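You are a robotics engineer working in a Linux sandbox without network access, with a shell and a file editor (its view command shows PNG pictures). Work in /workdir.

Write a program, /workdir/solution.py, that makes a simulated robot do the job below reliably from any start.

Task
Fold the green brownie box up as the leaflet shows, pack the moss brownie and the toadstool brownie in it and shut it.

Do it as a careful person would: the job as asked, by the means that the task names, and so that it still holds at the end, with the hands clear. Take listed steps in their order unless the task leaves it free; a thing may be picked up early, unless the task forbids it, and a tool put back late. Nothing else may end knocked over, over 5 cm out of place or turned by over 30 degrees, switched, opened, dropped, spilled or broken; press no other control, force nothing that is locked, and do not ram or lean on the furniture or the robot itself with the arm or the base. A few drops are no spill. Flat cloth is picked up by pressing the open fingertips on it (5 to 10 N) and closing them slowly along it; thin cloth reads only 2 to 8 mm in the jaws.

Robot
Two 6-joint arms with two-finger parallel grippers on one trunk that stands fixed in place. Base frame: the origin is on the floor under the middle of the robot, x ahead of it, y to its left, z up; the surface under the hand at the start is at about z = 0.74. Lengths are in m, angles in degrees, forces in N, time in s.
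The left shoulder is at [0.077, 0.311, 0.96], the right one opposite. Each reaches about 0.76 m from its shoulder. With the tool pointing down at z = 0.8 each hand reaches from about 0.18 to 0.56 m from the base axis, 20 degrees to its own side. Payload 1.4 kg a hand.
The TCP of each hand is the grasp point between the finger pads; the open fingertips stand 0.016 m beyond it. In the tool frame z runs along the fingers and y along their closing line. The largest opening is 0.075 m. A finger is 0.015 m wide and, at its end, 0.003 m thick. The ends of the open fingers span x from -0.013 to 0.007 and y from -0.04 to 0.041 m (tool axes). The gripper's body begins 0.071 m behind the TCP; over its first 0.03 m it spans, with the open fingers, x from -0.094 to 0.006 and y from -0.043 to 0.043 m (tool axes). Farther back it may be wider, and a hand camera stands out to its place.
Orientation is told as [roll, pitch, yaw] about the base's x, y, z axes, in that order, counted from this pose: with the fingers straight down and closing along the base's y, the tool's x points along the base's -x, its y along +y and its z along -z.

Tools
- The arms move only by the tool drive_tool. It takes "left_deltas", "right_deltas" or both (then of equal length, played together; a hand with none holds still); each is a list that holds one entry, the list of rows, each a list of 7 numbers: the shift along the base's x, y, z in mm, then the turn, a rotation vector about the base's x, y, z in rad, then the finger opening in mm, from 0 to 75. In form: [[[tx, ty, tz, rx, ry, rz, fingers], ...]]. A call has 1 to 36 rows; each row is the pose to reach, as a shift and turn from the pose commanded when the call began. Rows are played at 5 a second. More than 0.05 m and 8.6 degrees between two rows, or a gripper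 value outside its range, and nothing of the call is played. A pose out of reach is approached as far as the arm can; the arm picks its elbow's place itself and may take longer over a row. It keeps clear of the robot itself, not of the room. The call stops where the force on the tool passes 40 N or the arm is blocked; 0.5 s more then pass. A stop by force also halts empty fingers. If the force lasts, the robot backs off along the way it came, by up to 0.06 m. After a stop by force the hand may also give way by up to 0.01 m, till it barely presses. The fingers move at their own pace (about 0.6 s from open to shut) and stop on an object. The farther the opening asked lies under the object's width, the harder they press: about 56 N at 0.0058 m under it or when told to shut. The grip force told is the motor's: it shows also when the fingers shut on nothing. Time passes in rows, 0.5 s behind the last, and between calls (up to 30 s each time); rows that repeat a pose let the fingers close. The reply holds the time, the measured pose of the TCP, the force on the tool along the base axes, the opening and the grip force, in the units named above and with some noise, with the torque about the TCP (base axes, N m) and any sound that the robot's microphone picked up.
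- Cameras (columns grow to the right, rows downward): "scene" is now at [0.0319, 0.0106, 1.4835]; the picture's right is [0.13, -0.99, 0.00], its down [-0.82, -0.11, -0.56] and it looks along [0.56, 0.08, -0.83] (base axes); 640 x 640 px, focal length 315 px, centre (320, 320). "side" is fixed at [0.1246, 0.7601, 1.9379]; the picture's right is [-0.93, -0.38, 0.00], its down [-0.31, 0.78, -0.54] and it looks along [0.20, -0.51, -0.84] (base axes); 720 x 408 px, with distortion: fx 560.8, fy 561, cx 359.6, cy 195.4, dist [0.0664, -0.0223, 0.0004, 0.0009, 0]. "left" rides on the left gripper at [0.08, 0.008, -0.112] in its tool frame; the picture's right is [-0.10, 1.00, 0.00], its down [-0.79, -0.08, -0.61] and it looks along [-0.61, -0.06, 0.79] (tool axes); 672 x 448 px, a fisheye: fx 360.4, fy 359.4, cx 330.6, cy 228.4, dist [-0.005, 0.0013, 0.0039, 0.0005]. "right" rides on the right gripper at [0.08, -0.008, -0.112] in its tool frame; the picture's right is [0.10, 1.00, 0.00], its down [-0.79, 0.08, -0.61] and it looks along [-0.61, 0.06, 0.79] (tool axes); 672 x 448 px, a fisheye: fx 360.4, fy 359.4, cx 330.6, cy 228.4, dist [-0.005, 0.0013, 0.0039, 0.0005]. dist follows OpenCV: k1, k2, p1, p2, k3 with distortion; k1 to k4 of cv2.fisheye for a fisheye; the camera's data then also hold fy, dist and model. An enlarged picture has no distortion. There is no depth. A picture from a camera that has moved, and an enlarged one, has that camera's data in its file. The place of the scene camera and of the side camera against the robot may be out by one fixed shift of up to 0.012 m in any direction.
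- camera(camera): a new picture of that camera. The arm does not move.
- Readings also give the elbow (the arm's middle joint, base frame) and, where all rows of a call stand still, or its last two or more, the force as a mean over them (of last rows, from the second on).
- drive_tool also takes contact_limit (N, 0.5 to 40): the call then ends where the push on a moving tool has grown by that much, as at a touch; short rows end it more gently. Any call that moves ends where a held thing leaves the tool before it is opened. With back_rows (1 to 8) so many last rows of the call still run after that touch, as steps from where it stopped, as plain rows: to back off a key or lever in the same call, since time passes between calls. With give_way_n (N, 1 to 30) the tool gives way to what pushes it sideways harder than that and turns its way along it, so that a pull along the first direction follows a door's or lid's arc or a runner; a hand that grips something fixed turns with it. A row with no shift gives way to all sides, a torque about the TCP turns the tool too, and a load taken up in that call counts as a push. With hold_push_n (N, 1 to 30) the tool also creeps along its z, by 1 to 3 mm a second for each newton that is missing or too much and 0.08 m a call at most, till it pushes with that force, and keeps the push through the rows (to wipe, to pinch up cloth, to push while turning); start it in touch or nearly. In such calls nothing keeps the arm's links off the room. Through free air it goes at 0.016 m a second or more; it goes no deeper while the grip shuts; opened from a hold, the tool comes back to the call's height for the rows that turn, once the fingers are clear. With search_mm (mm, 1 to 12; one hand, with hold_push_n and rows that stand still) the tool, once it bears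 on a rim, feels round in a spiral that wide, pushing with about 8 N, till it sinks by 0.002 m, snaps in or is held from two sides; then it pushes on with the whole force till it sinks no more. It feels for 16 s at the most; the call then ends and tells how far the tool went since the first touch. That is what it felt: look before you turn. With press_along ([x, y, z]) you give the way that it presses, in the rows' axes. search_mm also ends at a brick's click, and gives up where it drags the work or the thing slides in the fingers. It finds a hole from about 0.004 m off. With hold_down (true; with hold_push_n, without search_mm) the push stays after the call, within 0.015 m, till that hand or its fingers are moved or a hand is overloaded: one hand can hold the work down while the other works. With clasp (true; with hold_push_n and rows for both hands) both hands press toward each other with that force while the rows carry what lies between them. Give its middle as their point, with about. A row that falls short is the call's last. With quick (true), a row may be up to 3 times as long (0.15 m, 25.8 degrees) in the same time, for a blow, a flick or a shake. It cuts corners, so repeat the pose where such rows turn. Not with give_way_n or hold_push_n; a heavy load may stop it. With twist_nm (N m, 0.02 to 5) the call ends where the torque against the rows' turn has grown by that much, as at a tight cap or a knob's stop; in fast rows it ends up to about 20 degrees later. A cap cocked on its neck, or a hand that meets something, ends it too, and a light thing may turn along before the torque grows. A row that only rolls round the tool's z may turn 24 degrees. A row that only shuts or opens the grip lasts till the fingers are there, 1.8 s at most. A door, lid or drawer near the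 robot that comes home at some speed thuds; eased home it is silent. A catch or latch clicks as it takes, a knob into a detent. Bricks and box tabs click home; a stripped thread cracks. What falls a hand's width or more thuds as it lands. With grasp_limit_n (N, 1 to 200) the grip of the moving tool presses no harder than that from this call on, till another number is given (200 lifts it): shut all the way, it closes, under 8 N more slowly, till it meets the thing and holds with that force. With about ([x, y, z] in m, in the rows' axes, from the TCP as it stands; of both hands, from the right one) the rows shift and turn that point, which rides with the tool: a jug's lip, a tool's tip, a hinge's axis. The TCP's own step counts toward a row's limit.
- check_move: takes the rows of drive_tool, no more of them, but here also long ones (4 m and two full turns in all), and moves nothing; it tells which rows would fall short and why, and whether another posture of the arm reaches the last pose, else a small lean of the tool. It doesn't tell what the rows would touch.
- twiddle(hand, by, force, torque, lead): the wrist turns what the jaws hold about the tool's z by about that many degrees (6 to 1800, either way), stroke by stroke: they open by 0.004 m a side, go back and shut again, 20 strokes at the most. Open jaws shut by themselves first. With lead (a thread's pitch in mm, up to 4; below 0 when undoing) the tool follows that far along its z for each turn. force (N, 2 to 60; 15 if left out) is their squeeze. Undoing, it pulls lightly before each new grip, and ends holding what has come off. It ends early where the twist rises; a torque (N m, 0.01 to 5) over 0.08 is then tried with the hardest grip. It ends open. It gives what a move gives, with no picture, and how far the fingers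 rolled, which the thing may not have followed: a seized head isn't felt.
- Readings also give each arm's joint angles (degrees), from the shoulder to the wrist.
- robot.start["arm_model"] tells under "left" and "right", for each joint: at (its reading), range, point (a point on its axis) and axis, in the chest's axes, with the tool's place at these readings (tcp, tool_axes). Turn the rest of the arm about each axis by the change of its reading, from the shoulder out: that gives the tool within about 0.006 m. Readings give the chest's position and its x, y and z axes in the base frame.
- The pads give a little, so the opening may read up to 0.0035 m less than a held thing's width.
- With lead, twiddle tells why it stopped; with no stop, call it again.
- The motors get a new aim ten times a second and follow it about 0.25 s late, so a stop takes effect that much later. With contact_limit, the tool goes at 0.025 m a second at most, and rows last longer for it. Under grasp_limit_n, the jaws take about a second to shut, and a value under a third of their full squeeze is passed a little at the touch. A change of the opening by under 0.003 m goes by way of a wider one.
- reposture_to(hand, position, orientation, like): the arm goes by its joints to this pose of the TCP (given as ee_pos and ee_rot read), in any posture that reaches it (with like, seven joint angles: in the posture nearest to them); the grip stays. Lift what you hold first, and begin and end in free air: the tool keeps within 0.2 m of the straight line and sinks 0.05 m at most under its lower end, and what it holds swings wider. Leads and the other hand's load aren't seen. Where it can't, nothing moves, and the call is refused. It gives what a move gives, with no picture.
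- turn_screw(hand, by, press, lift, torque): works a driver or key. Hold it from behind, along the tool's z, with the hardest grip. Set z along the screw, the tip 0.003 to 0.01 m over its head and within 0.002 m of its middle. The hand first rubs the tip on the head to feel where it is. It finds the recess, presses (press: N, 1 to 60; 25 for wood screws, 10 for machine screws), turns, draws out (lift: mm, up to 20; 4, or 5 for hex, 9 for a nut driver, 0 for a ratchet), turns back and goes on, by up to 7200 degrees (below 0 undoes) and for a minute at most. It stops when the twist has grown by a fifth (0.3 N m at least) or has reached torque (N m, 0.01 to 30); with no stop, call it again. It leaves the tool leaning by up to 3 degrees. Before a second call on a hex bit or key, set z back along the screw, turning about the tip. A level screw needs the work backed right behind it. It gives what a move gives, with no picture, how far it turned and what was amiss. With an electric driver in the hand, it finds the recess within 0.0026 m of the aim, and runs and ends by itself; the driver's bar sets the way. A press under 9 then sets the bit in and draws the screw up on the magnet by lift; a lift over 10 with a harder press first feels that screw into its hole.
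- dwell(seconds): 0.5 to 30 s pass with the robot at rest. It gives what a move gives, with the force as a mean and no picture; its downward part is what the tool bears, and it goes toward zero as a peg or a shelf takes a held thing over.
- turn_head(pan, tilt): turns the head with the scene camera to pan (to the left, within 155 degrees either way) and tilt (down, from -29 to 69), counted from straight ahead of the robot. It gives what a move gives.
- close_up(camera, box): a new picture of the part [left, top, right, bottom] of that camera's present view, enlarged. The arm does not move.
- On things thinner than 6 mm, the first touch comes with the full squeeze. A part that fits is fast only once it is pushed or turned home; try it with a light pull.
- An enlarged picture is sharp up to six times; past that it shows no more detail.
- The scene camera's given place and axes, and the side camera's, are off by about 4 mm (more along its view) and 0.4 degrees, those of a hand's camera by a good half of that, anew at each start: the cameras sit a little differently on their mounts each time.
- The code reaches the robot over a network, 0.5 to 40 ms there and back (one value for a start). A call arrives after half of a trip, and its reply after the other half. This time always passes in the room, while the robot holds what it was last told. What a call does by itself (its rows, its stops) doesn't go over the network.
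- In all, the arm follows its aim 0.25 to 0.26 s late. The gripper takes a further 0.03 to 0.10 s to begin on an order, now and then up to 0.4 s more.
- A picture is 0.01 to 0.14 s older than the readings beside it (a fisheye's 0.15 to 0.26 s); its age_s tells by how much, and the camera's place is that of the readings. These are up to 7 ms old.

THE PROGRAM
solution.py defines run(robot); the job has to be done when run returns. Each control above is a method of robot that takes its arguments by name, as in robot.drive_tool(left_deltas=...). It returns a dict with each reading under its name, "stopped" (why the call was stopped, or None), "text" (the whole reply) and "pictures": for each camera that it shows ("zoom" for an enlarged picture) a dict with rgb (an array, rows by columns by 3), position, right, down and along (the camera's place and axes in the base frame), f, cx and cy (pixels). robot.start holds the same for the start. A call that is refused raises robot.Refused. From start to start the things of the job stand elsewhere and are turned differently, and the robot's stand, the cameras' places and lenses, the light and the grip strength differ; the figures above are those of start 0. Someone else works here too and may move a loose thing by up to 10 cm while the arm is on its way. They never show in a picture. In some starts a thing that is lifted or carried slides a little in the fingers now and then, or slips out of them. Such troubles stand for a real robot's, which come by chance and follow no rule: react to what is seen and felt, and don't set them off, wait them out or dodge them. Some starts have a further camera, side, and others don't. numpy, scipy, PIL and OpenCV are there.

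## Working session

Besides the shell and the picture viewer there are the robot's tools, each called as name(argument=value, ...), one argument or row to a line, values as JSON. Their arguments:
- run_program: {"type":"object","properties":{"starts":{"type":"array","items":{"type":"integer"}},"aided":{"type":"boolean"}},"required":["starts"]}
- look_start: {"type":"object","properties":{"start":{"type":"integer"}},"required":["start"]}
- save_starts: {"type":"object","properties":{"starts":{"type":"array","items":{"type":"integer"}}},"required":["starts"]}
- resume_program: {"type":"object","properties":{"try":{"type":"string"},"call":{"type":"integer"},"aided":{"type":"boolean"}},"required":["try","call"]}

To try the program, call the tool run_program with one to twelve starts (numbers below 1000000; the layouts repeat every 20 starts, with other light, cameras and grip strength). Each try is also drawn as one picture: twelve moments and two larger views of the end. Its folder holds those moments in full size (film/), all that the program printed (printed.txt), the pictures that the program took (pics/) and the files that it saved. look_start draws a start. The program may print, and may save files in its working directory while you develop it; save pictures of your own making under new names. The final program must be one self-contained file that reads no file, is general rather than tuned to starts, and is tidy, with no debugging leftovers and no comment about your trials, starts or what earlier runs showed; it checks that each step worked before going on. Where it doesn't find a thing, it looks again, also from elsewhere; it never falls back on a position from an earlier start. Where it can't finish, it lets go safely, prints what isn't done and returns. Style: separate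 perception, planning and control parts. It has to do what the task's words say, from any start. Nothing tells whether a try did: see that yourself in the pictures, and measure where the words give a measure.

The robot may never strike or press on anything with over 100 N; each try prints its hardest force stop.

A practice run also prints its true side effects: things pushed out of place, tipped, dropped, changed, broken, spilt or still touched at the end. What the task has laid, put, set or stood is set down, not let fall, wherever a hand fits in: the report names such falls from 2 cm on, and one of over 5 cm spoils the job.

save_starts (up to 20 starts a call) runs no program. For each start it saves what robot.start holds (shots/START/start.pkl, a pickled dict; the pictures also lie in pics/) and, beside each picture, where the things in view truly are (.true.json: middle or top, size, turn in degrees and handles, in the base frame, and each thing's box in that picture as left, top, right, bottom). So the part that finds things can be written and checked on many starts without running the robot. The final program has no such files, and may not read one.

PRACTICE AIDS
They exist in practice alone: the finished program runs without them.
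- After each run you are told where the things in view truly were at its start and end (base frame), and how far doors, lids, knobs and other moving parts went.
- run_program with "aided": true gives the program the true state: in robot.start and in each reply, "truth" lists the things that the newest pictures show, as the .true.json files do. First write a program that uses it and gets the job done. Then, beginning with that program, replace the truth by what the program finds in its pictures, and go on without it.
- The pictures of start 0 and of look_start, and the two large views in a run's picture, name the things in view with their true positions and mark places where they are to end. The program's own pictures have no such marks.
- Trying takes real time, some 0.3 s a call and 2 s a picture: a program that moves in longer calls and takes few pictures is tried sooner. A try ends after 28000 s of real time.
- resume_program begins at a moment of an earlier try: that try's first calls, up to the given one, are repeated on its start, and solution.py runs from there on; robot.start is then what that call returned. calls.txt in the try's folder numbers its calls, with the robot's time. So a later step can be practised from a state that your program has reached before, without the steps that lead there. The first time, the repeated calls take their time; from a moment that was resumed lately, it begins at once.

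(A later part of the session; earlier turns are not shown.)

```bash
cd /workdir/dev; cat core.py box.py ctl.py
```

```text
import re

import numpy as np
from scipy.spatial.transform import Rotation

HANDS = ("left", "right")
TOOL_DOWN = np.diag([-1.0, 1.0, -1.0])
UP = np.array([0.0, 0.0, 1.0])


def turn(axis, degrees):
    axis = np.asarray(axis, float)
    return Rotation.from_rotvec(axis / np.linalg.norm(axis) * np.radians(degrees)).as_matrix()


def rotvec(R):
    return Rotation.from_matrix(R).as_rotvec()


def pose(R=np.eye(3), p=(0, 0, 0)):
    T = np.eye(4)
    T[:3, :3], T[:3, 3] = R, p
    return T


def shift(x, y, z):
    return pose(p=(x, y, z))


def inv(T):
    return pose(T[:3, :3].T, -T[:3, :3].T @ T[:3, 3])


def apply(T, points):
    return np.asarray(points, float) @ T[:3, :3].T + T[:3, 3]


def about(point, axis, degrees):
    R = turn(axis, degrees)
    return pose(R, np.asarray(point, float) - R @ np.asarray(point, float))


def blend(A, B, s):
    w = rotvec(B[:3, :3] @ A[:3, :3].T)
    return pose(Rotation.from_rotvec(w * s).as_matrix() @ A[:3, :3], A[:3, 3] + (B[:3, 3] - A[:3, 3]) * s)


def apart(A, B):
    return np.linalg.norm(A[:3, 3] - B[:3, 3]), np.degrees(np.linalg.norm(rotvec(B[:3, :3] @ A[:3, :3].T)))


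SHOULDER = {"left": np.array([60.0, 300.0, 960.0]), "right": np.array([60.0, -300.0, 960.0])}
UPPER_ARM, FOREARM, FOREARM_BEND, WRIST_LINK = 264.0, 252.2, np.arctan2(60, 245), 74.0
WRIST_IN_TOOL = np.array([-44.0, 0.0, -166.3])


def inverse_kinematics(hand, T):
    X, Z = T[:3, 0], T[:3, 2]
    W = apply(T, WRIST_IN_TOOL) - SHOULDER[hand]
    yaw = np.arctan2(W[1], W[0])
    out, side = np.array([np.cos(yaw), np.sin(yaw), 0]), np.array([-np.sin(yaw), np.cos(yaw), 0])
    pitch = np.arctan2(-Z @ out, -Z[2])
    r, z = W @ out - 20 + WRIST_LINK * np.sin(pitch), W[2] + WRIST_LINK * np.cos(pitch)
    span = np.hypot(r, z)
    cosine = (UPPER_ARM ** 2 + span ** 2 - FOREARM ** 2) / (2 * UPPER_ARM * span)
    lift = np.arctan2(r, z) - np.arccos(np.clip(cosine, -1, 1))
    fore = np.arctan2(UPPER_ARM * np.cos(lift) - z, r - UPPER_ARM * np.sin(lift)) + FOREARM_BEND
    rest = np.sin(pitch) * UP - np.cos(pitch) * out
    roll = np.arctan2(np.cross(rest, X) @ -Z, rest @ X)
    return np.degrees([yaw, lift, fore - lift + np.pi / 2, pitch - fore + np.pi / 2,
                       np.arcsin(np.clip(Z @ side, -1, 1)), roll])


def arm_chain(hand, q):
    """TCP pose, a point on each joint's axis, and these axes."""
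    yaw, lift, elbow, bend = np.radians(q[:4])
    out, side = np.array([np.cos(yaw), np.sin(yaw), 0]), np.array([-np.sin(yaw), np.cos(yaw), 0])
    fore = lift + elbow - np.pi / 2
    pitch = fore + bend - np.pi / 2
    S = SHOULDER[hand] + 20 * out
    E = S + UPPER_ARM * (np.sin(lift) * out + np.cos(lift) * UP)
    J = E + FOREARM * (np.cos(fore - FOREARM_BEND) * out - np.sin(fore - FOREARM_BEND) * UP)
    link, normal = -np.sin(pitch) * out - np.cos(pitch) * UP, np.cos(pitch) * out - np.sin(pitch) * UP
    W = J + WRIST_LINK * link
    Z = turn(normal, q[4]) @ link
    X = turn(-Z, q[5]) @ -normal
    R = np.column_stack([X, np.cross(Z, X), Z])
    return (pose(R, W - R @ WRIST_IN_TOOL), np.array([SHOULDER[hand], S, E, J, W, W]),
            np.array([UP, side, side, side, normal, -Z]))


def joint_margin(q):
    return min(q[1] + 88, 118 - q[1], q[2] - 20, 175 - q[2], 88 - abs(q[3]), 88 - abs(q[4]), 118 - abs(q[5]))


def joint_torques(hand, q, force, point):
    _, pivots, axes = arm_chain(hand, q)
    return np.cross(axes, point - pivots) @ force / 1000


def leaned_within_reach(hand, T, point):
    """T, leaned away from the shoulder about the tool's point as far as the wrist's bend needs."""
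    for _ in range(30):
        q = inverse_kinematics(hand, T)
        if q[3] < 83 and q[2] < 170:
            break
        T = about(apply(T, point), [np.sin(np.radians(q[0])), -np.cos(np.radians(q[0])), 0], 2) @ T
    return T


TABLE, CARD = 740.0, 3.0


def _mirrored(half):
    return half + [(-x, y) for x, y in reversed(half)]


def _cut_pattern():
    """Panel name -> (parent, direction from its crease outward, the crease's offset, outline), lying flat."""
    front, back = (0, 1), (0, -1)
    panels = {"base": (None, None, None, _mirrored([(71.5, -71.5), (71.5, 71.5)])),
              "front wall": ("base", front, 71.5, _mirrored([(73, 71.5), (73, 134.7)])),
              "wall top": ("front wall", front, 134.7, _mirrored([(69, 134.7), (69, 141.3)])),
              "inner wall": ("wall top", front, 141.3,
                             _mirrored([(69, 141.3), (66, 202), (56, 202), (54, 205), (24, 205), (22, 202)])),
              "back wall": ("base", back, 71.5, _mirrored([(71.5, -134.7), (71.5, -71.5)])),
              "lid": ("back wall", back, 134.7, _mirrored([(67.5, -266.5), (67.5, -134.7)])),
              "flap": ("lid", back, 266.5, _mirrored([(50, -320), (62, -266.5)]))}
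    side = [(71.5, -68.3), (134.6, -68.3), (134.6, 68.3), (71.5, 68.3)]
    ear = [(74.5, 68.3), (132.5, 68.3), (132.5, 108), (122.5, 128), (74.5, 128)]
    wing = [(67, -259), (121.5, -237.5), (121.5, -200.5), (110, -178), (100, -162), (88.5, -150), (77.5, -142.5),
            (67, -140)]
    for name, s in (("near", -1), ("far", 1)):
        panels[name + " side"] = ("base", (s, 0), 71.5, [(s * x, y) for x, y in side][::s])
        panels[name + " wing"] = ("lid", (s, 0), 67.0, [(s * x, y) for x, y in wing][::s])
        for end, t in (("front", 1), ("back", -1)):
            panels[f"{name} {end} ear"] = (name + " side", (0, t), 68.3, [(s * x, t * y) for x, y in ear][::s * t])
    return panels


PANELS = _cut_pattern()
CREASES = list(PANELS)[1:]


def panel_poses(base, angles):
    """Where each panel's flat pattern has got to; a crease's angle is 0 when flat and 90 when folded up."""
    poses = {"base": base}
    for name in CREASES:
        parent, (x, y), offset, _ = PANELS[name]
        poses[name] = poses[parent] @ about((x * offset, y * offset, CARD / 2), (y, -x, 0), angles.get(name, 0.0))
    return poses


def crease_frame(name):
    """Flat frame on a panel's crease: x points out over the panel, y along the crease, z up."""
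    _, (x, y), offset, _ = PANELS[name]
    return pose(np.array([[x, -y, 0], [y, x, 0], [0, 0, 1.0]]), (x * offset, y * offset, CARD / 2))


STIFFNESS = np.radians([70.0, 70.0, 70.0, 25.0, 10.0, 10.0])   # N m per degree of lag
DEAD_BAND = np.array([0.35, 1.2, 1.0, 0.9, 0.8, 0.7])
MOST_LAG, MOST_OFFSET = 9.0, 105.0
TIP = np.array([0.0, 0.0, 16.0])


class Blocked(Exception):
    pass


class Step:
    """A pose to pass; push is the force that the tool point `at` is to put on the work."""

    def __init__(self, T, gap=None, push=(0, 0, 0), at=TIP, rows=1):
        self.T, self.gap, self.push, self.at, self.rows = T, gap, np.asarray(push, float), np.asarray(at, float), rows


class Arms:
    def __init__(self, robot):
        self.robot, self.reading = robot, robot.start
        self.aim = {h: self.pose(h) for h in HANDS}
        self.jaws = {h: self.gap(h) for h in HANDS}
        self.push = {h: np.zeros(3) for h in HANDS}
        self.band = {h: {1: DEAD_BAND.copy(), -1: -DEAD_BAND} for h in HANDS}
        self.calls, self.carrying = 0, False

    def call(self, name, **arguments):
        reply = getattr(self.robot, name)(**arguments)
        self.calls += 1
        if "left_ee_pos" in reply:
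            self.reading = reply
        return reply

    def pose(self, hand):
        R = Rotation.from_euler("xyz", self.reading[hand + "_ee_rot"], degrees=True).as_matrix() @ TOOL_DOWN
        return pose(R, 1000 * np.array(self.reading[hand + "_ee_pos"]))

    def gap(self, hand):
        return 1000 * self.reading[hand + "_finger_gap"]

    def force(self, hand):
        return np.array(self.reading[hand + "_contact_force"])

    def _rows(self, hand, steps, pace, spin):
        T, gap, push = self.pose(hand), self.jaws[hand], self.push[hand]
        rest = inverse_kinematics(hand, T)
        low, high = self.band[hand][-1], self.band[hand][1]
        lead = np.clip(inverse_kinematics(hand, self.aim[hand]) - rest, low, high) * (not push.any())
        rows, way, since = [], np.zeros(6), np.zeros(6)
        for step in steps:
            distance, angle = apart(T, step.T)
            count = int(max(step.rows, np.ceil(distance / pace), np.ceil(angle / spin)))
            end_gap = gap if step.gap is None else step.gap
            for s in np.arange(1, count + 1) / count:
                here = blend(T, step.T, s)
                q = inverse_kinematics(hand, here)
                moves = np.abs(q - rest) > 0.12
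                since = np.where(moves, since * (np.sign(q - rest) == way) + np.abs(q - rest), since)
                way = np.where(moves, np.sign(q - rest), way)
                lead = np.where(moves, np.where(q > rest, high, low), lead)
                rest = np.where(moves, q, rest)
                load = joint_torques(hand, q, push + (step.push - push) * s, apply(here, step.at)) / STIFFNESS
                offset = apart(here, arm_chain(hand, q + load)[0])[0]
                load /= max(1.0, abs(load[1]) / MOST_LAG, offset / MOST_OFFSET)
                rows.append((arm_chain(hand, q + lead + load)[0], gap + (end_gap - gap) * s))
            T, gap, push = step.T, end_gap, step.push
        self.push[hand] = push
        return rows, way * (since > 0.12)

    def _learn(self, hand, way, before):
        q = inverse_kinematics(hand, self.pose(hand))
        lag = inverse_kinematics(hand, self.aim[hand]) - q
        for j in np.flatnonzero(way):
            side = int(way[j])
            band = self.band[hand][side]
            if abs(q[j] - before[j]) > 0.12 or side * lag[j] > side * band[j]:
                band[j] += 0.6 * (side * np.clip(side * lag[j], 0, 2.2 * DEAD_BAND[j]) - band[j])

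    def move(self, pace=30.0, spin=6.0, free=True, options={}, **paths):
        planned = {h: self._rows(h, steps, pace, spin) for h, steps in paths.items()}
        before = {h: inverse_kinematics(h, self.pose(h)) for h in paths}
        reply = self.play({h: rows for h, (rows, _) in planned.items()}, options)
        for h, (_, way) in planned.items():
            if free and not self.push[h].any():
                self._learn(h, way, before[h])
        return reply

    def route(self, hand, T, height, gap=None):
        """Steps that rise to the height over the table, cross by the joints and come down to T."""
        def raised(X, level):
            return leaned_within_reach(hand, shift(0, 0, max(0, level - apply(X, TIP)[2])) @ X, TIP)

        def column(X):
            foot = apply(X, TIP)[2]
            return [raised(X, z) for z in np.arange(TABLE + height, foot + 5, -30)[::-1]]

        up, down = column(self.pose(hand)), column(T)[::-1] + [T]
        first, last = (inverse_kinematics(hand, X) for X in ((up or [self.pose(hand)])[-1], down[0]))
        spans = np.array(apart(arm_chain(hand, first)[0], down[0])) / [44, 8]
        count = int(np.ceil(max(1, *spans, abs(last[5] - first[5] - last[0] + first[0]) / 8)))
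        across = [raised(arm_chain(hand, first + (last - first) * s)[0], TABLE + height)
                  for s in np.arange(1, count) / count]
        return [Step(X) for X in up] + [Step(X, gap) for X in across + down]

    def travel(self, height, **goals):
        """goals: hand -> (pose, opening)."""
        routes = {h: self.route(h, T, height, gap) for h, (T, gap) in goals.items()}
        return self.move(pace=46, spin=8.2, **routes)

    def play(self, rows, options={}):
        length = max(map(len, rows.values()))
        timeline = []
        for k in range(length):
            timeline += self._bridged({h: r[min(k, len(r) - 1)] for h, r in rows.items()}, timeline and timeline[-1])
        while timeline:
            chunk, timeline, wanted = timeline[:36], timeline[36:], {h: (self.aim[h], self.jaws[h]) for h in HANDS}
            deltas = {h + "_deltas": [[self._delta(h, *row[h]) for row in chunk]] for h in chunk[0]}
            reply = self.call("drive_tool", **deltas, **options)
            cut = reply["stopped"] or next((k + ": " + str(reply[k]) for k in reply if "out of reach" in k), None)
            for h in chunk[0]:
                self.aim[h], self.jaws[h] = chunk[-1][h]
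            if not cut:
                continue
            self.aim = {h: self.pose(h) for h in HANDS}
            if "held thing left" not in cut or self.carrying:
                self.push = {h: np.zeros(3) for h in HANDS}
                raise Blocked(cut)
            rest = chunk[int(re.search(r"row (\d+)", cut).group(1)) - 1:] + timeline
            rest = [{**wanted, **row} for row in rest]
            timeline = self._bridged(rest[0]) + rest[1:]
        return reply

    def _bridged(self, row, start=None):
        start = start or {h: (self.aim[h], self.jaws[h]) for h in row}
        spans = np.array([apart(start[h][0], row[h][0]) for h in row])
        parts = int(np.ceil(max(1, (spans / [48.0, 8.3]).max())))
        return [{h: (blend(start[h][0], row[h][0], i / parts), row[h][1]) for h in row} for i in range(1, parts + 1)]

    def _delta(self, hand, T, gap):
        A = self.aim[hand]
        return [*map(float, T[:3, 3] - A[:3, 3]), *map(float, rotvec(T[:3, :3] @ A[:3, :3].T)),
                float(np.clip(gap, 0, 75))]
```

```bash
cd /workdir/dev; cat dbg.py lab.py e16.py e18.py mk.sh
```

```text
def fm(v,n=0): return '('+' '.join(f'%.{n}f'%x for x in v)+')'
def tr(r):
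    t=r.get('truth',[])
    return t['things'] if isinstance(t,dict) else t
def short(r):
    o=[]
    for t in tr(r):
        if t['name']=='green brownie box': o.insert(0,f"box{fm(np.array(t['centre'])*1000)}y{(t['yaw'])%360-180:.0f}t{t['tilt']}")
        elif t['name'].startswith('green') and abs(t.get('now',0))>0.7: o.append(''.join(w[0] for w in t['name'].split()[3:])+f"={t['now']:.0f}")
    return ' '.join(o)
def true_box(r):
    for t in tr(r):
        if t['name']=='green brownie box': return pose(turn(UP,t['yaw']-180),[t['centre'][0]*1000,t['centre'][1]*1000,740])
def grip(az,tilt,spin): return turn(UP,az)@turn([0,1,0],-tilt)@turn(UP,spin)@TOOL_DOWN
def at(P,R,local=TIP): return pose(R,np.array(P,float)-R@np.array(local,float))
class Spy:
    def __init__(s,a): s.a=a; s.cam={}
    def zoom(s,P,half=60,cam='side'):
        if cam not in s.cam: s.cam[cam]=s.a.call('camera',camera=cam)['pictures'][cam]
        p=s.cam[cam]; d=np.array(P)/1000-p['position']; z=d@p['along']
        u,v=p['cx']+p['f']*(d@p['right'])/z, p['cy']+p['f']*(d@p['down'])/z; H,W=p['rgb'].shape[:2]
        u=int(np.clip(u,half,W-half)); v=int(np.clip(v,half,H-half))
        return s.a.call('close_up',camera=cam,box=[u-half,v-half,u+half,v+half])
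import pickle


class Ears:
    def __init__(s,robot): s.r=robot; s.start=robot.start; s.n=0
    def __getattr__(s,name):
        def f(**k):
            r=getattr(s.r,name)(**k); s.n+=1
            odd={k:v for k,v in r.items() if not re.match('left_|right_|chest|head pan|truth|pictures|text|clock|stopped|(left|right) joints allow',k)}
            if odd: print('  !!',s.n,odd)
            return r
        return f
class Lab:
    def __init__(s,robot):
        robot=Ears(robot)
        print(list(robot.start)[:40]) if 'left_ee_pos' not in robot.start else 0
        s.a=Arms(robot); s.spy=Spy(s.a); s.B=true_box(robot.start); s.ang={}; s.log=[]; s.cam='side' if 'side' in robot.start.get('pictures',{}) else 'scene'
        if len(robot.start.get('pictures',{}))<3:
            s.B=pose(p=(370,-170,740)); s.look('resume')
    def snap(s,cam,tag=''):
        a=s.a; r=a.call('camera',camera=cam); s.take(r)
        s.log.append(dict(cam=cam,tag=tag,call=a.calls,pic={k:v for k,v in r['pictures'][cam].items() if k!='rgb'},B=s.B,ang=dict(s.ang),T={h:a.pose(h) for h in HANDS},gap={h:a.gap(h) for h in HANDS},aim=dict(a.aim),force={h:a.force(h) for h in HANDS}))
        pickle.dump(s.log,open('log.pkl','wb'))
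    def look(s,tag='',P=(0,0,30),half=70):
        r=s.spy.zoom(apply(s.B,P),half,s.cam); s.take(r)
        print(s.a.calls,tag,short(r),'L',fm(s.a.force('left')),'R',fm(s.a.force('right')))
    def take(s,r):
        B=true_box(r)
        if B is not None: s.B=B
        for t in tr(r):
            if 'now' in t and t['name'].startswith('green'): s.ang[t['name'][18:].replace('left','far').replace('right','near').replace('lid w','w').replace('lid f','f')]=t['now']
    def go(s,h,T,gap=None,z=130):
        s.a.travel(z,**{h:(T,gap)})
    def park(s,h):
        s.go(h,at([300,300 if h=='left' else -400,900],grip(0,0,0)))
    def hold(s,h,P,R,gap=0,f=18):
        a=s.a; s.go(h,s.B@shift(0,0,25)@at(P,R),gap)
        a.move(**{h:[Step(s.B@shift(0,0,16)@at(P,R))]})
        a.move(**{h:[Step(s.B@shift(0,0,-8)@at(P,R),rows=4)]},free=False)
        a.move(**{h:[Step(a.pose(h),push=[0,0,-f],rows=8)]})
    def lift(s,h,dz=110):
        a=s.a; T=a.pose(h); a.move(**{h:[Step(T,rows=4),Step(shift(0,0,dz)@T)]},free=False)
    def drag(s,h,G,P=(0,-30,0),R=None):
        a=s.a; s.hold(h,P,grip(0,0,0) if R is None else R,75,12); T2=G@inv(s.B)@a.pose(h); d=T2[:3,3]-a.pose(h)[:3,3]; d[2]=0
        f=[0,0,-12]+6*d/np.linalg.norm(d); C=T2; es=[]
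        a.move(**{h:[Step(a.pose(h),push=f),Step(C,push=f)]},pace=15)
        for k in range(5):
            P=a.pose(h); e=(T2-P)[:3,3]*[1,1,0]; w=np.degrees(rotvec(T2[:3,:3]@P[:3,:3].T)[2]); es.append(fm([*e[:2],w]))
            if np.linalg.norm(e)<5 and abs(w)<1.5: break
            C=shift(*e)@about(C[:3,3],UP,w)@C; a.move(**{h:[Step(C,push=f,rows=2)]},pace=15)
        s.lift(h,40); s.look('dragged'+''.join(es))
    def flip(s,h,name,L,spin,v,pinch=20,push=20,roll=33):
        a=s.a; F=s.B@crease_frame(name)@shift(0,v,-1.5); ax=-F[:3,1]
        R=turn([0,1,0],5)@turn(UP,spin)@TOOL_DOWN; k=np.sign(R[0,1]); g=min(75,L+16); tout=[0,k*g/2,16]
        s.go(h,F@at([L+5,0,25],R,tout),g,100)
        s.snap(h,'flip '+name)
        for z in (14,8): a.move(**{h:[Step(F@at([L+5,0,z],R,tout))]})
        a.move(**{h:[Step(F@at([L+5,0,3],R,tout)),Step(F@at([L+5,0,2],R,tout),push=[0,0,-push],at=tout,rows=6)]})
        ms=[]
        for i in range(30):
            M=(np.array(a.reading[h+'_moment'])-np.cross(a.pose(h)[:3,2]*.016,a.force(h)))@ax; ms.append(M)
            if M<max(ms)-0.4*a.force(h)[2]*g/1000: break
            A=a.aim[h]; a.play({h:[(about(apply(A,TIP),ax,0.6)@A,g)]})
        a.play({h:[(a.aim[h],L-12)]},dict(grasp_limit_n=pinch)); print(name,'level',fm(ms[-4:],2),len(ms),'gap %.1f'%a.gap(h),a.reading[h+'_grip_force'])
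        T=a.pose(h); tin=[0,-k*a.gap(h)/2,16]; piv=apply(T,tin)
        try: a.move(**{h:[Step(about(piv,ax,d)@T,push=[0,0,-min(push,17)],at=tin) for d in np.linspace(0,roll,9)[1:]]},spin=8)
        except Blocked as e: print('roll',str(e)[:60])
        g=a.gap(h)
        a.play({h:[(a.aim[h],75)]*3}); s.lift(h,50); s.snap(h,'flipped '+name); s.look('flipped %.1f'%g,apply(inv(s.B),F[:3,3]))
        if s.ang.get(name,9)<6.5: s.flip(h,name,L,spin,v,pinch,push,roll)
def O(rx,ry,spin): return turn([0,1,0],ry)@turn([1,0,0],rx)@turn(UP,spin)@TOOL_DOWN
def pad(P,R,d,g): return at(P,R,[0,np.sign(R[:,1]@d)*g/2,16])
OTHER={'left':'right','right':'left'}
def side(s,name,h,RR,v,HP,HR,goal=156,wait=15):
    a=s.a; top=goal-4; sx=PANELS[name][1][0]
    def arc(d,r=48,f=0):
        R=RR(d); g=float(np.interp(d,[30,90],[75,28])); c,n=np.cos(np.radians(d)),np.sin(np.radians(d))
        return Step(s.B@pad([sx*(71.5+r*c),v,r*n+2.5],R,[sx,0,0],g),g,push=f*s.B[:3,:3]@[-sx*n,0,c])
    s.go(h,shift(0,0,25)@arc(0,76).T,75,100)
    s.hold(OTHER[h],HP,HR); s.look('held'); s.snap(h,'held '+name)
    a.move(**{h:[Step(shift(0,0,10)@arc(0,74).T)]}); a.move(**{h:[arc(1,73)]})
    a.move(pace=8,free=False,**{h:[arc(4,45)]+[arc(d,f=4) for d in np.linspace(10,top,15)]+[arc(top,f=5)]*2}); s.look('top')
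    for k in range(2):
        s.snap(h,'top '+name); e=goal-s.ang[name]
        if abs(e)>2: top+=0.8*e; a.move(free=False,**{h:[arc(top,f=5)]*2})
    a.call('dwell',seconds=wait); s.look('waited %.0f'%top)
    a.move(pace=15,free=False,**{h:[arc(d,r=52) for d in np.linspace(top,85,6)]+[Step(shift(0,0,50)@arc(85).T,50)]}); s.snap(h,'up '+name); s.look('back')
    s.lift(OTHER[h])
def ear_pose(B,name,a,lean=83,r=42,depth=24):
    sx=-1 if 'near' in name else 1; sd=name.split()[0]+' side'
    P=panel_poses(B,{sd:lean,name:a})[name]; sy=PANELS[name][1][1]
    Z=np.array([-sx,0,0.]); X=np.array([0,sx*sy,0.])
    return P@at([sx*(132.5-depth),sy*(68.3+r),1.5],np.c_[X,np.cross(Z,X),Z])
def ear(s,name,top=150,wait=20,h='right',r=42,depth=20):
    a=s.a; sd=name.split()[0]+' side'; lean=s.ang.get(sd,90); d0=0 if name=='far front ear' else -12
    E=lambda d,dp=depth,ln=lean:ear_pose(s.B,name,d,ln,r,dp)
    out=shift(*(s.B[:3,0]*PANELS[sd][1][0]*r*np.sin(np.radians(d0-s.ang.get(name,0)))))
    s.go(h,out@E(d0,-15),44,110); s.snap(h,'above '+name)
    a.move(**{h:[Step(out@E(d0))]}); a.play({h:[(a.aim[h],0)]*2},dict(grasp_limit_n=30)); g=a.gap(h)
    a.move(free=False,spin=8,**{h:[Step(E(d,ln=np.interp(d,[0,30],[lean,86]))) for d in np.linspace(d0,top,22)]}); s.snap(h,'top '+name)
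    a.call('dwell',seconds=wait); s.look(name+' gap %.1f'%g)
    a.move(free=False,spin=8,**{h:[Step(E(d,ln=np.interp(d,[90,120],[89,86]))) for d in np.linspace(top,90,9)[1:]]})
    a.play({h:[(a.aim[h],24)]*2}); a.move(**{h:[Step(E(90,-30,89))]}); s.snap(h,'off '+name); s.look('off %d'%wait)
def front(s,ry=-25):
    a=s.a; G=lambda B,dp=28,ln=90: side_grip(B,ln,depth=dp)
    s.go('right',G(s.B,-15),36,110); s.go('left',roller(s.B@shift(0,35,22),10,2,45,0,-30,ry=ry).T,0,60); s.snap('right','above side'); s.snap('left','before wall')
    a.move(right=[Step(G(s.B))]); a.play({'right':[(a.aim['right'],0)]*2},dict(grasp_limit_n=200))
    T=a.pose('right'); tilt=about(apply(s.B,[0,-71.5,0]),s.B[:3,0],10); B=s.B.copy()
    a.move(right=[Step(tilt@T,rows=4)],left=[Step(roller(B@shift(0,32,0),14,2,45,0,-30,ry=ry).T,rows=4)],free=False)
    a.move(left=[roller(B,14,2,45,0,-30,ry=ry)],pace=12)
    a.move(right=[Step(T,rows=3),Step(T,push=[0,0,-10],rows=4)],free=False); s.look('down'); B=s.B.copy()
    a.move(left=[roller(B,t,0.2*t,45,0,-30+t/3,f=2,ry=ry) for t in np.linspace(15,90,12)],pace=14,free=False); s.snap('left','wall up'); s.look('up'); B=s.B.copy()
    seq=[(90,50,45,45),(91,70,41,60),(91,90,35,62),(91,105,30,57),(91,120,24,51),(91,135,18,44),(91,150,12,34)]
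    a.move(left=[roller(B,*q,10,f=4,ry=ry) for q in seq],pace=7,spin=4,free=False); s.snap('left','rolled'); s.look('rolled')
    def W(z,g,f=0,B=B): return Step(B@at([10,68.3,z],turn([0,1,0],ry)@TOOL_DOWN),g,push=[0,0,-f],rows=4)
    def rep(t): s.look(t+' gap %.1f %s %s'%(a.gap('left'),fm(apply(inv(B)@a.pose('left'),TIP)),[l for l in a.reading['text'].split('\n') if 'click' in l or 'sound' in l]))
    a.move(left=[W(30,22)],free=False); rep('upright')
    a.move(right=[Step(a.pose('right'),rows=3)],free=False); a.play({'right':[(a.aim['right'],24)]*2}); a.move(right=[Step(G(B,-40))]); rep('let go')
    a.play({'left':[(a.aim['left'],0)]*2},dict(grasp_limit_n=12)); rep('shut'); s.snap('left','shut')
    a.move(left=[Step(a.pose('left'),push=[0,0,-14],rows=5)],free=False); rep('pressed')
    a.move(left=[Step(a.pose('left'),rows=3)],free=False); a.play({'left':[(a.aim['left'],40)]*2}); rep('eased'); s.snap('left','eased')
def side_grip(B,lean,y=-25,tilt=30,depth=28,name='near side'):
    sx=PANELS[name][1][0]; c,n=np.cos(np.radians(tilt)),np.sin(np.radians(tilt))
    Z=np.array([-sx*c,n,0]); X=np.array([-sx*n,-c,0])
    return panel_poses(B,{name:lean})[name]@at([sx*(134.6-depth),y,1.5],np.c_[X,np.cross(Z,X),Z])
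def U(d): return np.array([np.cos(np.radians(d)),np.sin(np.radians(d))])
def roller(B,t1,t23,rho,gap,x=0,d=42,ry=-15,f=0,off=0):
    al=t1+t23; H3=np.array([71.5,1.5])+63.2*U(t1)+6.6*U(t1+t23/2)
    L=H3+61*U(al)-(61-d)*U(max(al,103-rho))+(4+off)*U(al-90)
    R=turn([0,1,0],ry)@turn([1,0,0],-rho)@TOOL_DOWN
    return Step(B@pad([x,*L],R,[0,-1,0],gap),gap,push=f*B[:3,:3]@[0,*U(al+90)])
def straddle(B,z=3,y=-25,tilt=30,x=-55,g=40):
    R=turn([1,0,0],tilt)@turn([0,1,0],-3)@turn(UP,90)@TOOL_DOWN
    return B@pad([x,y,z],R,[1,0,0],g)
def run(robot):
    s=Lab(robot); a=s.a
    for x,name,spin,v in ((415,'near side',-90,25),(372,'far side',90,-25)):
        G=pose(p=(x,-215,740))
        for k in range(2):
            d,r=apart(s.B,G)
            if d>12 or r>3: s.drag('right',G)
        s.flip('right',name,63,spin,v)
    side(s,'far side','right',lambda d:O(20,10,90),-25,[-25,25,3],grip(-60,36,-90))
    s.park('left'); s.go('right',s.B@at([25,-60,100],O(25,5,90)),0)
    side(s,'near side','left',lambda d:O(-35,np.interp(d,[20,110],[-12,-30]),-90),28,[22,-28,3],O(25,4,90))
    s.park('right'); s.hold('left',[10,183,3],grip(-85,40,90)); s.look('held')
    for n,w in (('near front ear',4),('far front ear',8),('far back ear',12),('near back ear',20)): ear(s,n,wait=w)
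    s.lift('left',40); front(s)
def run(robot):
    s=Lab(robot); a=s.a; B=s.B.copy()
    def rep(t,r): s.look(t+' gap %.1f grip %.0f %s %s'%(a.gap('left'),a.reading['left_grip_force'],fm(apply(inv(B)@a.pose('left'),TIP)),[l for l in r['text'].split('\n') if 'click' in l or 'sound' in l or 'heard' in l]))
    def W(z,g,y=60): return Step(B@at([10,y,z],turn([0,1,0],-25)@TOOL_DOWN),g,rows=4)
    s.park('right')
    r=a.move(left=[W(30,46,62),W(12,46,60)],free=False); rep('low',r); s.snap('left','low')
    r=a.move(left=[W(12,36,62)],free=False); rep('low',r)
    r=a.play({'left':[(a.aim['left'],0)]*3},dict(grasp_limit_n=200)); rep('shut',r)
    r=a.move(left=[Step(a.pose('left'),rows=2),Step(W(12,0,67).T,0,rows=4)],free=False); rep('down',r)
    r=a.move(left=[Step(a.pose('left'),push=[0,0,-12],rows=4)],free=False); rep('press',r)
    for f in (20,8):
        r=a.play({'left':[(a.aim['left'],0)]*4},dict(grasp_limit_n=f)); rep('ease %d'%f,r)
    s.snap('left','eased')
    r=a.move(left=[Step(a.pose('left'),rows=3)],free=False)
    r=a.play({'left':[(a.aim['left'],g) for g in (12,16,24,40)]}); rep('open',r); s.snap('left','eased')
    a.move(left=[Step(W(50,0,64).T),Step(W(80,0,64).T),Step(W(80,0,64).T,0,rows=3)],free=False); B=s.B.copy()
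    P=lambda z:B@at([0,66,z],turn([0,1,0],-15)@turn([1,0,0],-10)@TOOL_DOWN)
    a.move(left=[Step(P(78))]); a.move(left=[Step(P(74))]); s.snap('left','over top')
    r=a.move(left=[Step(P(60),rows=4)],free=False); rep('touch',r); T=a.pose('left')
    for f in (10,18,26):
        r=a.move(left=[Step(T,push=[0,0,-f],rows=5)],free=False); rep('top %d'%f,r); s.snap('left','top')
    a.move(left=[Step(T,rows=4),Step(P(90))],free=False); s.snap('left','done'); s.look('lifted'); s.park('left'); s.snap('scene')
#!/bin/sh
cd /workdir/dev; cat "$@" > ../solution.py
```

```bash
cd /workdir/dev; cat off.py s1.py s3.py s5.py util.py mont.py; ls ../runs | tail -8
```

```text
# offline clearance checks and drawings
import numpy as np, cv2, os
D=os.path.dirname(os.path.abspath(__file__))
for f in ('core.py','box.py','ctl.py','dbg.py'): exec(open(f'{D}/{f}').read())
from scipy.spatial import cKDTree, ConvexHull
def fill(V,step=5):
    V=np.array(V,float); H=ConvexHull(V); P=[]
    for s in H.simplices:
        a,b,c=V[s]; n=int(max(np.linalg.norm(b-a),np.linalg.norm(c-a),np.linalg.norm(c-b))/step)+1
        i,j=np.meshgrid(np.arange(n+1),np.arange(n+1)); m=i+j<=n
        P.append(a+np.outer(i[m]/n,b-a)+np.outer(j[m]/n,c-a))
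    P=np.vstack(P); return P[np.unique(np.round(P/step*1.5),axis=0,return_index=True)[1]]
def cube(x0,x1,y0,y1,z0,z1): return [(x,y,z) for x in(x0,x1) for y in(y0,y1) for z in(z0,z1)]
def cyl(a,b,r):
    a,b=np.array(a,float),np.array(b,float); d=(b-a)/np.linalg.norm(b-a); u=np.cross(d,[.3,.5,.8]); u/=np.linalg.norm(u); v=np.cross(d,u)
    return [e+r*(np.cos(t)*u+np.sin(t)*v) for e in(a,b) for t in np.arange(10)*np.pi/5]
SEC=[(16,-6,3),(-6,-24,8),(-28,-50,14),(-55,-94,20),(-71,-94,20)]
FIN=[[(x,y,z) for z,w,t in SEC[i:i+2] for x in(6,w) for y in(0,t)] for i in range(4)]
BODY=[cube(-94,6,-43,43,-101,-71),cyl((-44,0,-101),(-44,0,-140),30),cyl((-44,0,-140),(-44,0,-195),36),cube(78,112,-22,22,-140,-105),cube(-14,85,-4,4,-130,-120)]
FINP=np.vstack([fill(f,3) for f in FIN]); BODYP=np.vstack([fill(b,7) for b in BODY])
def hand_parts(T,gap):
    o=[apply(T,np.array(f)*[1,s,1]+[0,s*gap/2,0]) for f in FIN for s in(1,-1)]
    return o+[apply(T,b) for b in BODY]
def hand_cloud(T,gap): return apply(T,np.vstack([FINP*[1,s,1]+[0,s*gap/2,0] for s in(1,-1)]+[BODYP]))
def arm_caps(h,T):
    _,p,_=arm_chain(h,inverse_kinematics(h,T)); return [(p[1],p[2],45),(p[2],p[3],38),(p[3],p[4],40)]
def capdist(P,caps):
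    o=1e9
    for a,b,r in caps:
        t=np.clip((P-a)@(b-a)/((b-a)@(b-a)),0,1); o=min(o,np.linalg.norm(P-a-np.outer(t,b-a),axis=1).min()-r)
    return o
def hands_gap(TL,gL,TR,gR):
    L,R=hand_cloud(TL,gL)[::3],hand_cloud(TR,gR)[::3]; cl,cr=arm_caps('left',TL),arm_caps('right',TR)
    d=cKDTree(L).query(R)[0].min()
    return min(d,capdist(L,cr),capdist(R,cl),*[capdist(np.linspace(a,b,12),cr)-r for a,b,r in cl])
def margin(h,T):
    q=inverse_kinematics(h,T); e=apart(arm_chain(h,q)[0],T)[0]
    return joint_margin(q) if e<1 else -e
def panel_gap(P,T,name):
    Q=apply(inv(T),P); poly=np.array(PANELS[name][3],float); a=poly; b=np.roll(poly,-1,0)
    t=np.clip(np.einsum('nkd,kd->nk',Q[:,None,:2]-a,b-a)/((b-a)**2).sum(1),0,1)
    d=np.linalg.norm(Q[:,None,:2]-a-t[...,None]*(b-a),axis=2).min(1)
    ins=(((a[:,1]>Q[:,1:2])!=(b[:,1]>Q[:,1:2]))&(Q[:,:1]<(b[:,0]-a[:,0])*(Q[:,1:2]-a[:,1])/(b[:,1]-a[:,1]+1e-9)+a[:,0])).sum(1)%2
    return (np.hypot(d*(1-ins),Q[:,2]-1.5)-1.5).min()
def box_gaps(T,gap,B,ang,skip=25,lim=12):
    P=hand_cloud(T,gap); P=P[apply(inv(T),P)[:,2]<16-skip]; ps=panel_poses(B,ang)
    o={n:panel_gap(P[::2],ps[n],n) for n in PANELS}; o['table']=P[:,2].min()-TABLE
    return {k:round(v) for k,v in o.items() if v<lim}
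def draw(B,ang,hands,views=((200,35),(180,89),(270,10)),size=420,span=520,centre=None):
    polys=[]; ps=panel_poses(B,ang); c=B[:3,3]+[0,0,50] if centre is None else np.array(centre)
    for n in PANELS: polys.append((apply(ps[n],[(x,y,1.5) for x,y in PANELS[n][3]]),(60,170,90),n))
    for h,(T,g) in hands.items():
        for V in hand_parts(T,g)+[np.array(cyl(a,b,r)) for a,b,r in arm_caps(h,T)[1:]]:
            for s in ConvexHull(V).simplices: polys.append((V[s],(200,120,120) if h=='left' else (120,120,210),None))
    out=[]
    for az,el in views:
        w=np.array([np.cos(np.radians(az))*np.cos(np.radians(el)),np.sin(np.radians(az))*np.cos(np.radians(el)),np.sin(np.radians(el))])
        r=np.cross(UP,w); r/=np.linalg.norm(r); u=np.cross(w,r)
        I=np.full((size,size,3),245,np.uint8); Z=np.full((size,size),-1e9); yy,xx=np.mgrid[:size,:size]
        for V,col,n in polys:
            q=np.c_[(V-c)@r*size/span+size/2,size/2-(V-c)@u*size/span,(V-c)@w]
            N=np.cross(q[1]-q[0],q[2]-q[0]); N/=np.linalg.norm(N)+1e-9
            if abs(N[2])<1e-3: continue
            m=np.zeros((size,size),np.uint8); cv2.fillPoly(m,[np.int32(q[:,:2].round())],1)
            if n: cv2.polylines(m,[np.int32(q[:,:2].round())],True,2)
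            k=m>0; z=np.clip(q[0,2]-(N[0]*(xx[k]-q[0,0])+N[1]*(yy[k]-q[0,1]))/N[2],q[:,2].min(),q[:,2].max()); f=z>Z[k]
            iy,ix=yy[k][f],xx[k][f]; Z[iy,ix]=z[f]; I[iy,ix]=np.outer(np.where(m[iy,ix]==2,.4,.55+.45*abs(N[2])),col)
        out.append(I)
    return np.hstack(out)
def save(rows): cv2.imwrite('/workdir/tmp/m.png',np.vstack(rows)[...,::-1])
from off import *
def wing_pose(B,name,ang,beta,cam,r=36,y=-226):
    sx=PANELS[name][1][0]; c,n=np.cos(np.radians(beta)),np.sin(np.radians(beta))
    Z=np.array([-sx*n,c,0]); X=cam*np.array([sx*c,n,0])     # cam=+1: camera outward
    return panel_poses(B,ang)[name]@at([sx*(67+r),y,1.5],np.c_[X,np.cross(Z,X),Z])
if __name__=='__main__':
  for bx,by in ((400,-85),):
    B=pose(p=(bx,by,740))
    for name in ('near wing','far wing'):
      for cam in (1,-1):
        print(name,'cam',cam)
        for beta in (0,15,30,45,60):
            row=[]
            for lam in (30,47,65,88):
                m=[margin('right',wing_pose(B,name,{'back wall':lam,name:t},beta,cam)) for t in range(0,161,10)]
                ok=[t for t,v in zip(range(0,161,10),m) if v>4]
                row.append(''.join('#' if v>8 else '+' if v>2 else '.' for v in m))
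            print('  beta',beta,' | '.join(row))
from s1 import *
def body_gap(h,T,g=20):
    P=hand_cloud(T,g)[::5]; d=np.maximum(P[:,0]-150,P[:,2]-893).min()
    _,p,_=arm_chain(h,inverse_kinematics(h,T))
    return min(d,capdist(P,[(p[0]-[0,0,70],p[0],50),(p[1],p[2],45)]))
def tilted(B,t): return B@about([0,73,0],[1,0,0],-t)
def wall_grip(B,ry=-25,z=22,x=10): return B@at([x,68.3,z],turn([0,1,0],ry)@TOOL_DOWN)
def flap_pose(B,ang,cam,beta=0,r=25,x=0):
    Z=np.array([np.sin(np.radians(beta)),np.cos(np.radians(beta)),0]); X=cam*np.array([Z[1],-Z[0],0])
    return panel_poses(B,ang)['flap']@at([x,-266.5-r,1.5],np.c_[X,np.cross(Z,X),Z])
if __name__=='__main__':
 for bx,by in ((400,-110),(430,-110)):
  for yaw in (-15,-25,-35):
    B0=pose(turn(UP,yaw),(bx,by,740))
    for t in (40,50,60):
        B=tilted(B0,t); TL=wall_grip(B); o=f'{bx} {by} yaw {yaw} tilt {t} L{margin("left",TL):.0f} low {hand_cloud(TL,9)[:,2].min()-740:.0f} xmax {hand_cloud(TL,9)[:,0].max():.0f}'
        for name in ('near wing','far wing'):
            for beta in (15,25):
                Ts=[wing_pose(B,name,{'back wall':-4,'lid':-2,name:a},beta,-1) for a in range(0,161,20)]
                m=[margin('right',T) for T in Ts]
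                o+=f' | {name[0]}{beta}: {min(m):.0f}@{20*np.argmin(m)} b{min(body_gap("right",T) for T in Ts[::2]):.0f}'
        o+=' | flap '+' '.join(f'{margin("right",flap_pose(B,{"back wall":-4,"lid":-2},c)):.0f}' for c in (1,-1))
        print(o)
    for c in (1,-1): print('    flap fold',c,[(l,round(margin('right',flap_pose(B0,{'back wall':l,'flap':112},c))),round(body_gap('right',flap_pose(B0,{'back wall':l,'flap':112},c)))) for l in (0,15,30,45)],'raise',[(f,round(margin('right',flap_pose(B0,{'back wall':88,'flap':f},c)))) for f in (0,30,45,60)])
from s3 import *
exec(open('lab.py').read().split('def side_grip')[1].split('def U(')[0].join(['def side_grip','']))
TRAY={n:90 for n in CREASES if not any(w in n for w in('back wall','lid','flap','wing'))}
def back(B,t): return B@about([0,-71.5,1.5],[1,0,0],t)
if __name__=='__main__':
  for yaw in (0,-30):
    B0=pose(turn(UP,yaw),(400,-110,740))
    for name in ('near side','far side'):
      for y,tilt,dp in ((-20,-20,25),(0,-15,25),(0,-25,20),(15,-10,22),(20,0,25),(-20,-35,22)):
        o=f'{yaw} {name} y{y} t{tilt}:'
        for t in (0,45,85):
            B=back(B0,t); T=side_grip(B,90,y,tilt,dp,name); g=box_gaps(T,3,B,{**TRAY,'back wall':t},lim=14); g.pop(name,0)
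            o+=f' [{t}] m{margin("right",T):.0f} b{body_gap("right",T):.0f} {g}'
        print(o)
import json, numpy as np, cv2, pickle, glob
from PIL import Image, ImageDraw
def load(path):
    p=json.load(open(path.replace('.png','.json')))
    for k in ('position','right','down','along','dist'):
        if k in p: p[k]=np.array(p[k])
    p['rgb']=np.array(Image.open(path).convert('RGB'))
    return p
def project(p,P):
    d=np.asarray(P,float)-p['position']
    x=d@p['right'];y=d@p['down'];z=d@p['along']
    m=p.get('model')
    if m=='fisheye':
        r=np.hypot(x,y)+1e-12; th=np.arctan2(r,z); k=p['dist']
        t=th*(1+k[0]*th**2+k[1]*th**4+k[2]*th**6+k[3]*th**8)
        a,b=x/r*t,y/r*t
    else:
        a,b=x/z,y/z
        if m=='radial':
            k=p['dist'];r2=a*a+b*b;s=1+k[0]*r2+k[1]*r2*r2+k[4]*r2**3
            a,b=a*s+2*k[2]*a*b+k[3]*(r2+2*a*a), b*s+k[2]*(r2+2*b*b)+2*k[3]*a*b
    return np.stack([p['cx']+p['f']*a,p['cy']+p.get('fy',p['f'])*b],-1)
import sys,glob,numpy as np
from PIL import Image, ImageDraw
# mont.py run pattern cols size [first last]
run,pat,cols,size=sys.argv[1],sys.argv[2],int(sys.argv[3]),int(sys.argv[4])
d=sorted(glob.glob(f'runs/{run}*'))[-1] if run!='last' else sorted(glob.glob('runs/*'))[-1]
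fs=sorted(sum([glob.glob(f'{d}/pics/*{p}*.png') for p in pat.split(',')],[]))
if len(sys.argv)>5: fs=[f for f in fs if int(sys.argv[5])<=int(f.split('/')[-1].split('_')[0])<=int(sys.argv[6])]
ims=[]
for f in fs:
    I=Image.open(f).convert('RGB'); a=np.array(I).astype(float); a=255*np.clip(a/np.percentile(a,99),0,1)**0.8
    I=Image.fromarray(a.astype(np.uint8)); I=I.resize((size,size*I.height//I.width),Image.LANCZOS)
    ImageDraw.Draw(I).text((3,3),f.split('/')[-1][:-4],fill='red'); ims.append(I)
h=max(i.height for i in ims)
M=Image.new('RGB',(cols*size,h*((len(ims)+cols-1)//cols)))
for k,I in enumerate(ims): M.paste(I,(k%cols*size,k//cols*h))
M.save('tmp/m.png'); print(d,len(ims))
037_start19
038_start13
038_start19
039_start13
040_start13
041_start13
042_start13
043_start13
```

```bash
cd /workdir; ls runs/043_start13 runs/043_start13/pics | head -60; tail -5 runs/043_start13/calls.txt; tail -c 1800 runs/043_start13/printed.txt; ls tmp | head -40
```

```text
runs/043_start13:
calls.txt
film
film.png
log.pkl
pics
printed.txt
solution.py

runs/043_start13/pics:
287_left.json
287_left.png
288_scene.json
288_scene.png
289_zoom.json
289_zoom.png
292_zoom.json
292_zoom.png
293_left.json
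293_left.png
296_zoom.json
296_zoom.png
298_zoom.json
298_zoom.png
300_zoom.json
300_zoom.png
302_zoom.json
302_zoom.png
304_zoom.json
304_zoom.png
306_zoom.json
306_zoom.png
307_left.json
307_left.png
310_zoom.json
310_zoom.png
311_left.json
311_left.png
316_left.json
316_left.png
318_zoom.json
318_zoom.png
320_zoom.json
320_zoom.png
321_left.json
321_left.png
323_zoom.json
323_zoom.png
324_left.json
324_left.png
326_zoom.json
326_zoom.png
327_left.json
327_left.png
329_left.json
329_left.png
330_zoom.json
330_zoom.png
332_scene.json
332_scene.png
287 441.2 s drive_tool
288 441.2 s camera
289 441.2 s close_up
290 444.8 s drive_tool
291 444.8 s camera
nd cy of its own': ''}
17 ease 20 gap 8.8 grip 22 (7 66 8) [] box(382 -217 742)y-6t0 fw=90 iw=109 wt=71 rfe=90 ls=89 rs=90 lbe=88 rbe=89 rlw=1 L (4 -8 13) R (-5 2 -2)
  !! 18 {'heard': 'click, click'}
  !! 19 {'4.57 times; it has an f, cx and cy of its own': ''}
19 ease 8 gap 9.2 grip 10 (7 66 7) ['heard: click, click'] box(382 -217 742)y-6t0 fw=90 iw=100 wt=80 rfe=90 ls=89 rs=90 lbe=88 rbe=89 rlw=1 L (-2 0 12) R (-4 2 -2)
  !! 20 {'taken': ''}
  !! 23 {'4.57 times; it has an f, cx and cy of its own': ''}
23 open gap 40.0 grip 0 (8 65 10) [] box(382 -218 742)y-6t0 fw=90 iw=99 wt=80 rfe=90 ls=89 rs=90 lbe=88 rbe=89 rlw=1 L (0 0 1) R (-4 3 -1)
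  !! 24 {'taken': ''}
  !! 28 {'taken': ''}
  !! 30 {'4.57 times; it has an f, cx and cy of its own': ''}
30 touch gap 0.0 grip 1 (-1 65 70) [] box(379 -213 741)y-5t0 wt=81 iw=98 fw=90 rfe=90 rs=90 ls=89 rbe=89 lbe=88 rlw=1 L (6 -5 9) R (-3 2 -1)
  !! 32 {'4.57 times; it has an f, cx and cy of its own': ''}
32 top 10 gap 0.0 grip 0 (-2 66 68) [] box(379 -213 741)y-5t0 wt=81 iw=98 fw=90 rfe=90 rs=90 ls=89 rbe=89 lbe=88 rlw=1 L (-1 3 14) R (-4 1 -2)
  !! 33 {'taken': ''}
  !! 35 {'4.57 times; it has an f, cx and cy of its own': ''}
35 top 18 gap 0.0 grip 0 (-2 68 67) [] box(379 -213 741)y-5t0 wt=81 iw=98 fw=90 rfe=90 rs=90 ls=89 rbe=89 lbe=88 rlw=1 L (-6 8 18) R (-4 2 -1)
  !! 36 {'taken': ''}
  !! 38 {'4.57 times; it has an f, cx and cy of its own': ''}
38 top 26 gap 0.0 grip 0 (-2 67 67) [] box(379 -213 741)y-5t0 wt=82 iw=97 fw=90 rfe=90 rs=90 ls=89 rbe=89 lbe=88 rlw=1 L (-6 8 15) R (-4 3 -1)
  !! 39 {'taken': ''}
  !! 41 {'taken': ''}
  !! 42 {'4.57 times; it has an f, cx and cy of its own': ''}
42 lifted box(379 -213 742)y-5t0 wt=82 iw=97 fw=90 rfe=90 ls=89 rs=90 lbe=88 rbe=89 rlw=1 L (-10 13 -1) R (-4 2 -1)
  !! 44 {'taken': ''}
blank.png
leaf.png
m.png
m0.png
m12.png
m18.png
m6.png
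rect.png
rect_raw.png
t1.py
t2.py
t3.py
t4.py
t5.py
t6.py
t7.py
t8.py
t9.py
top.py
```

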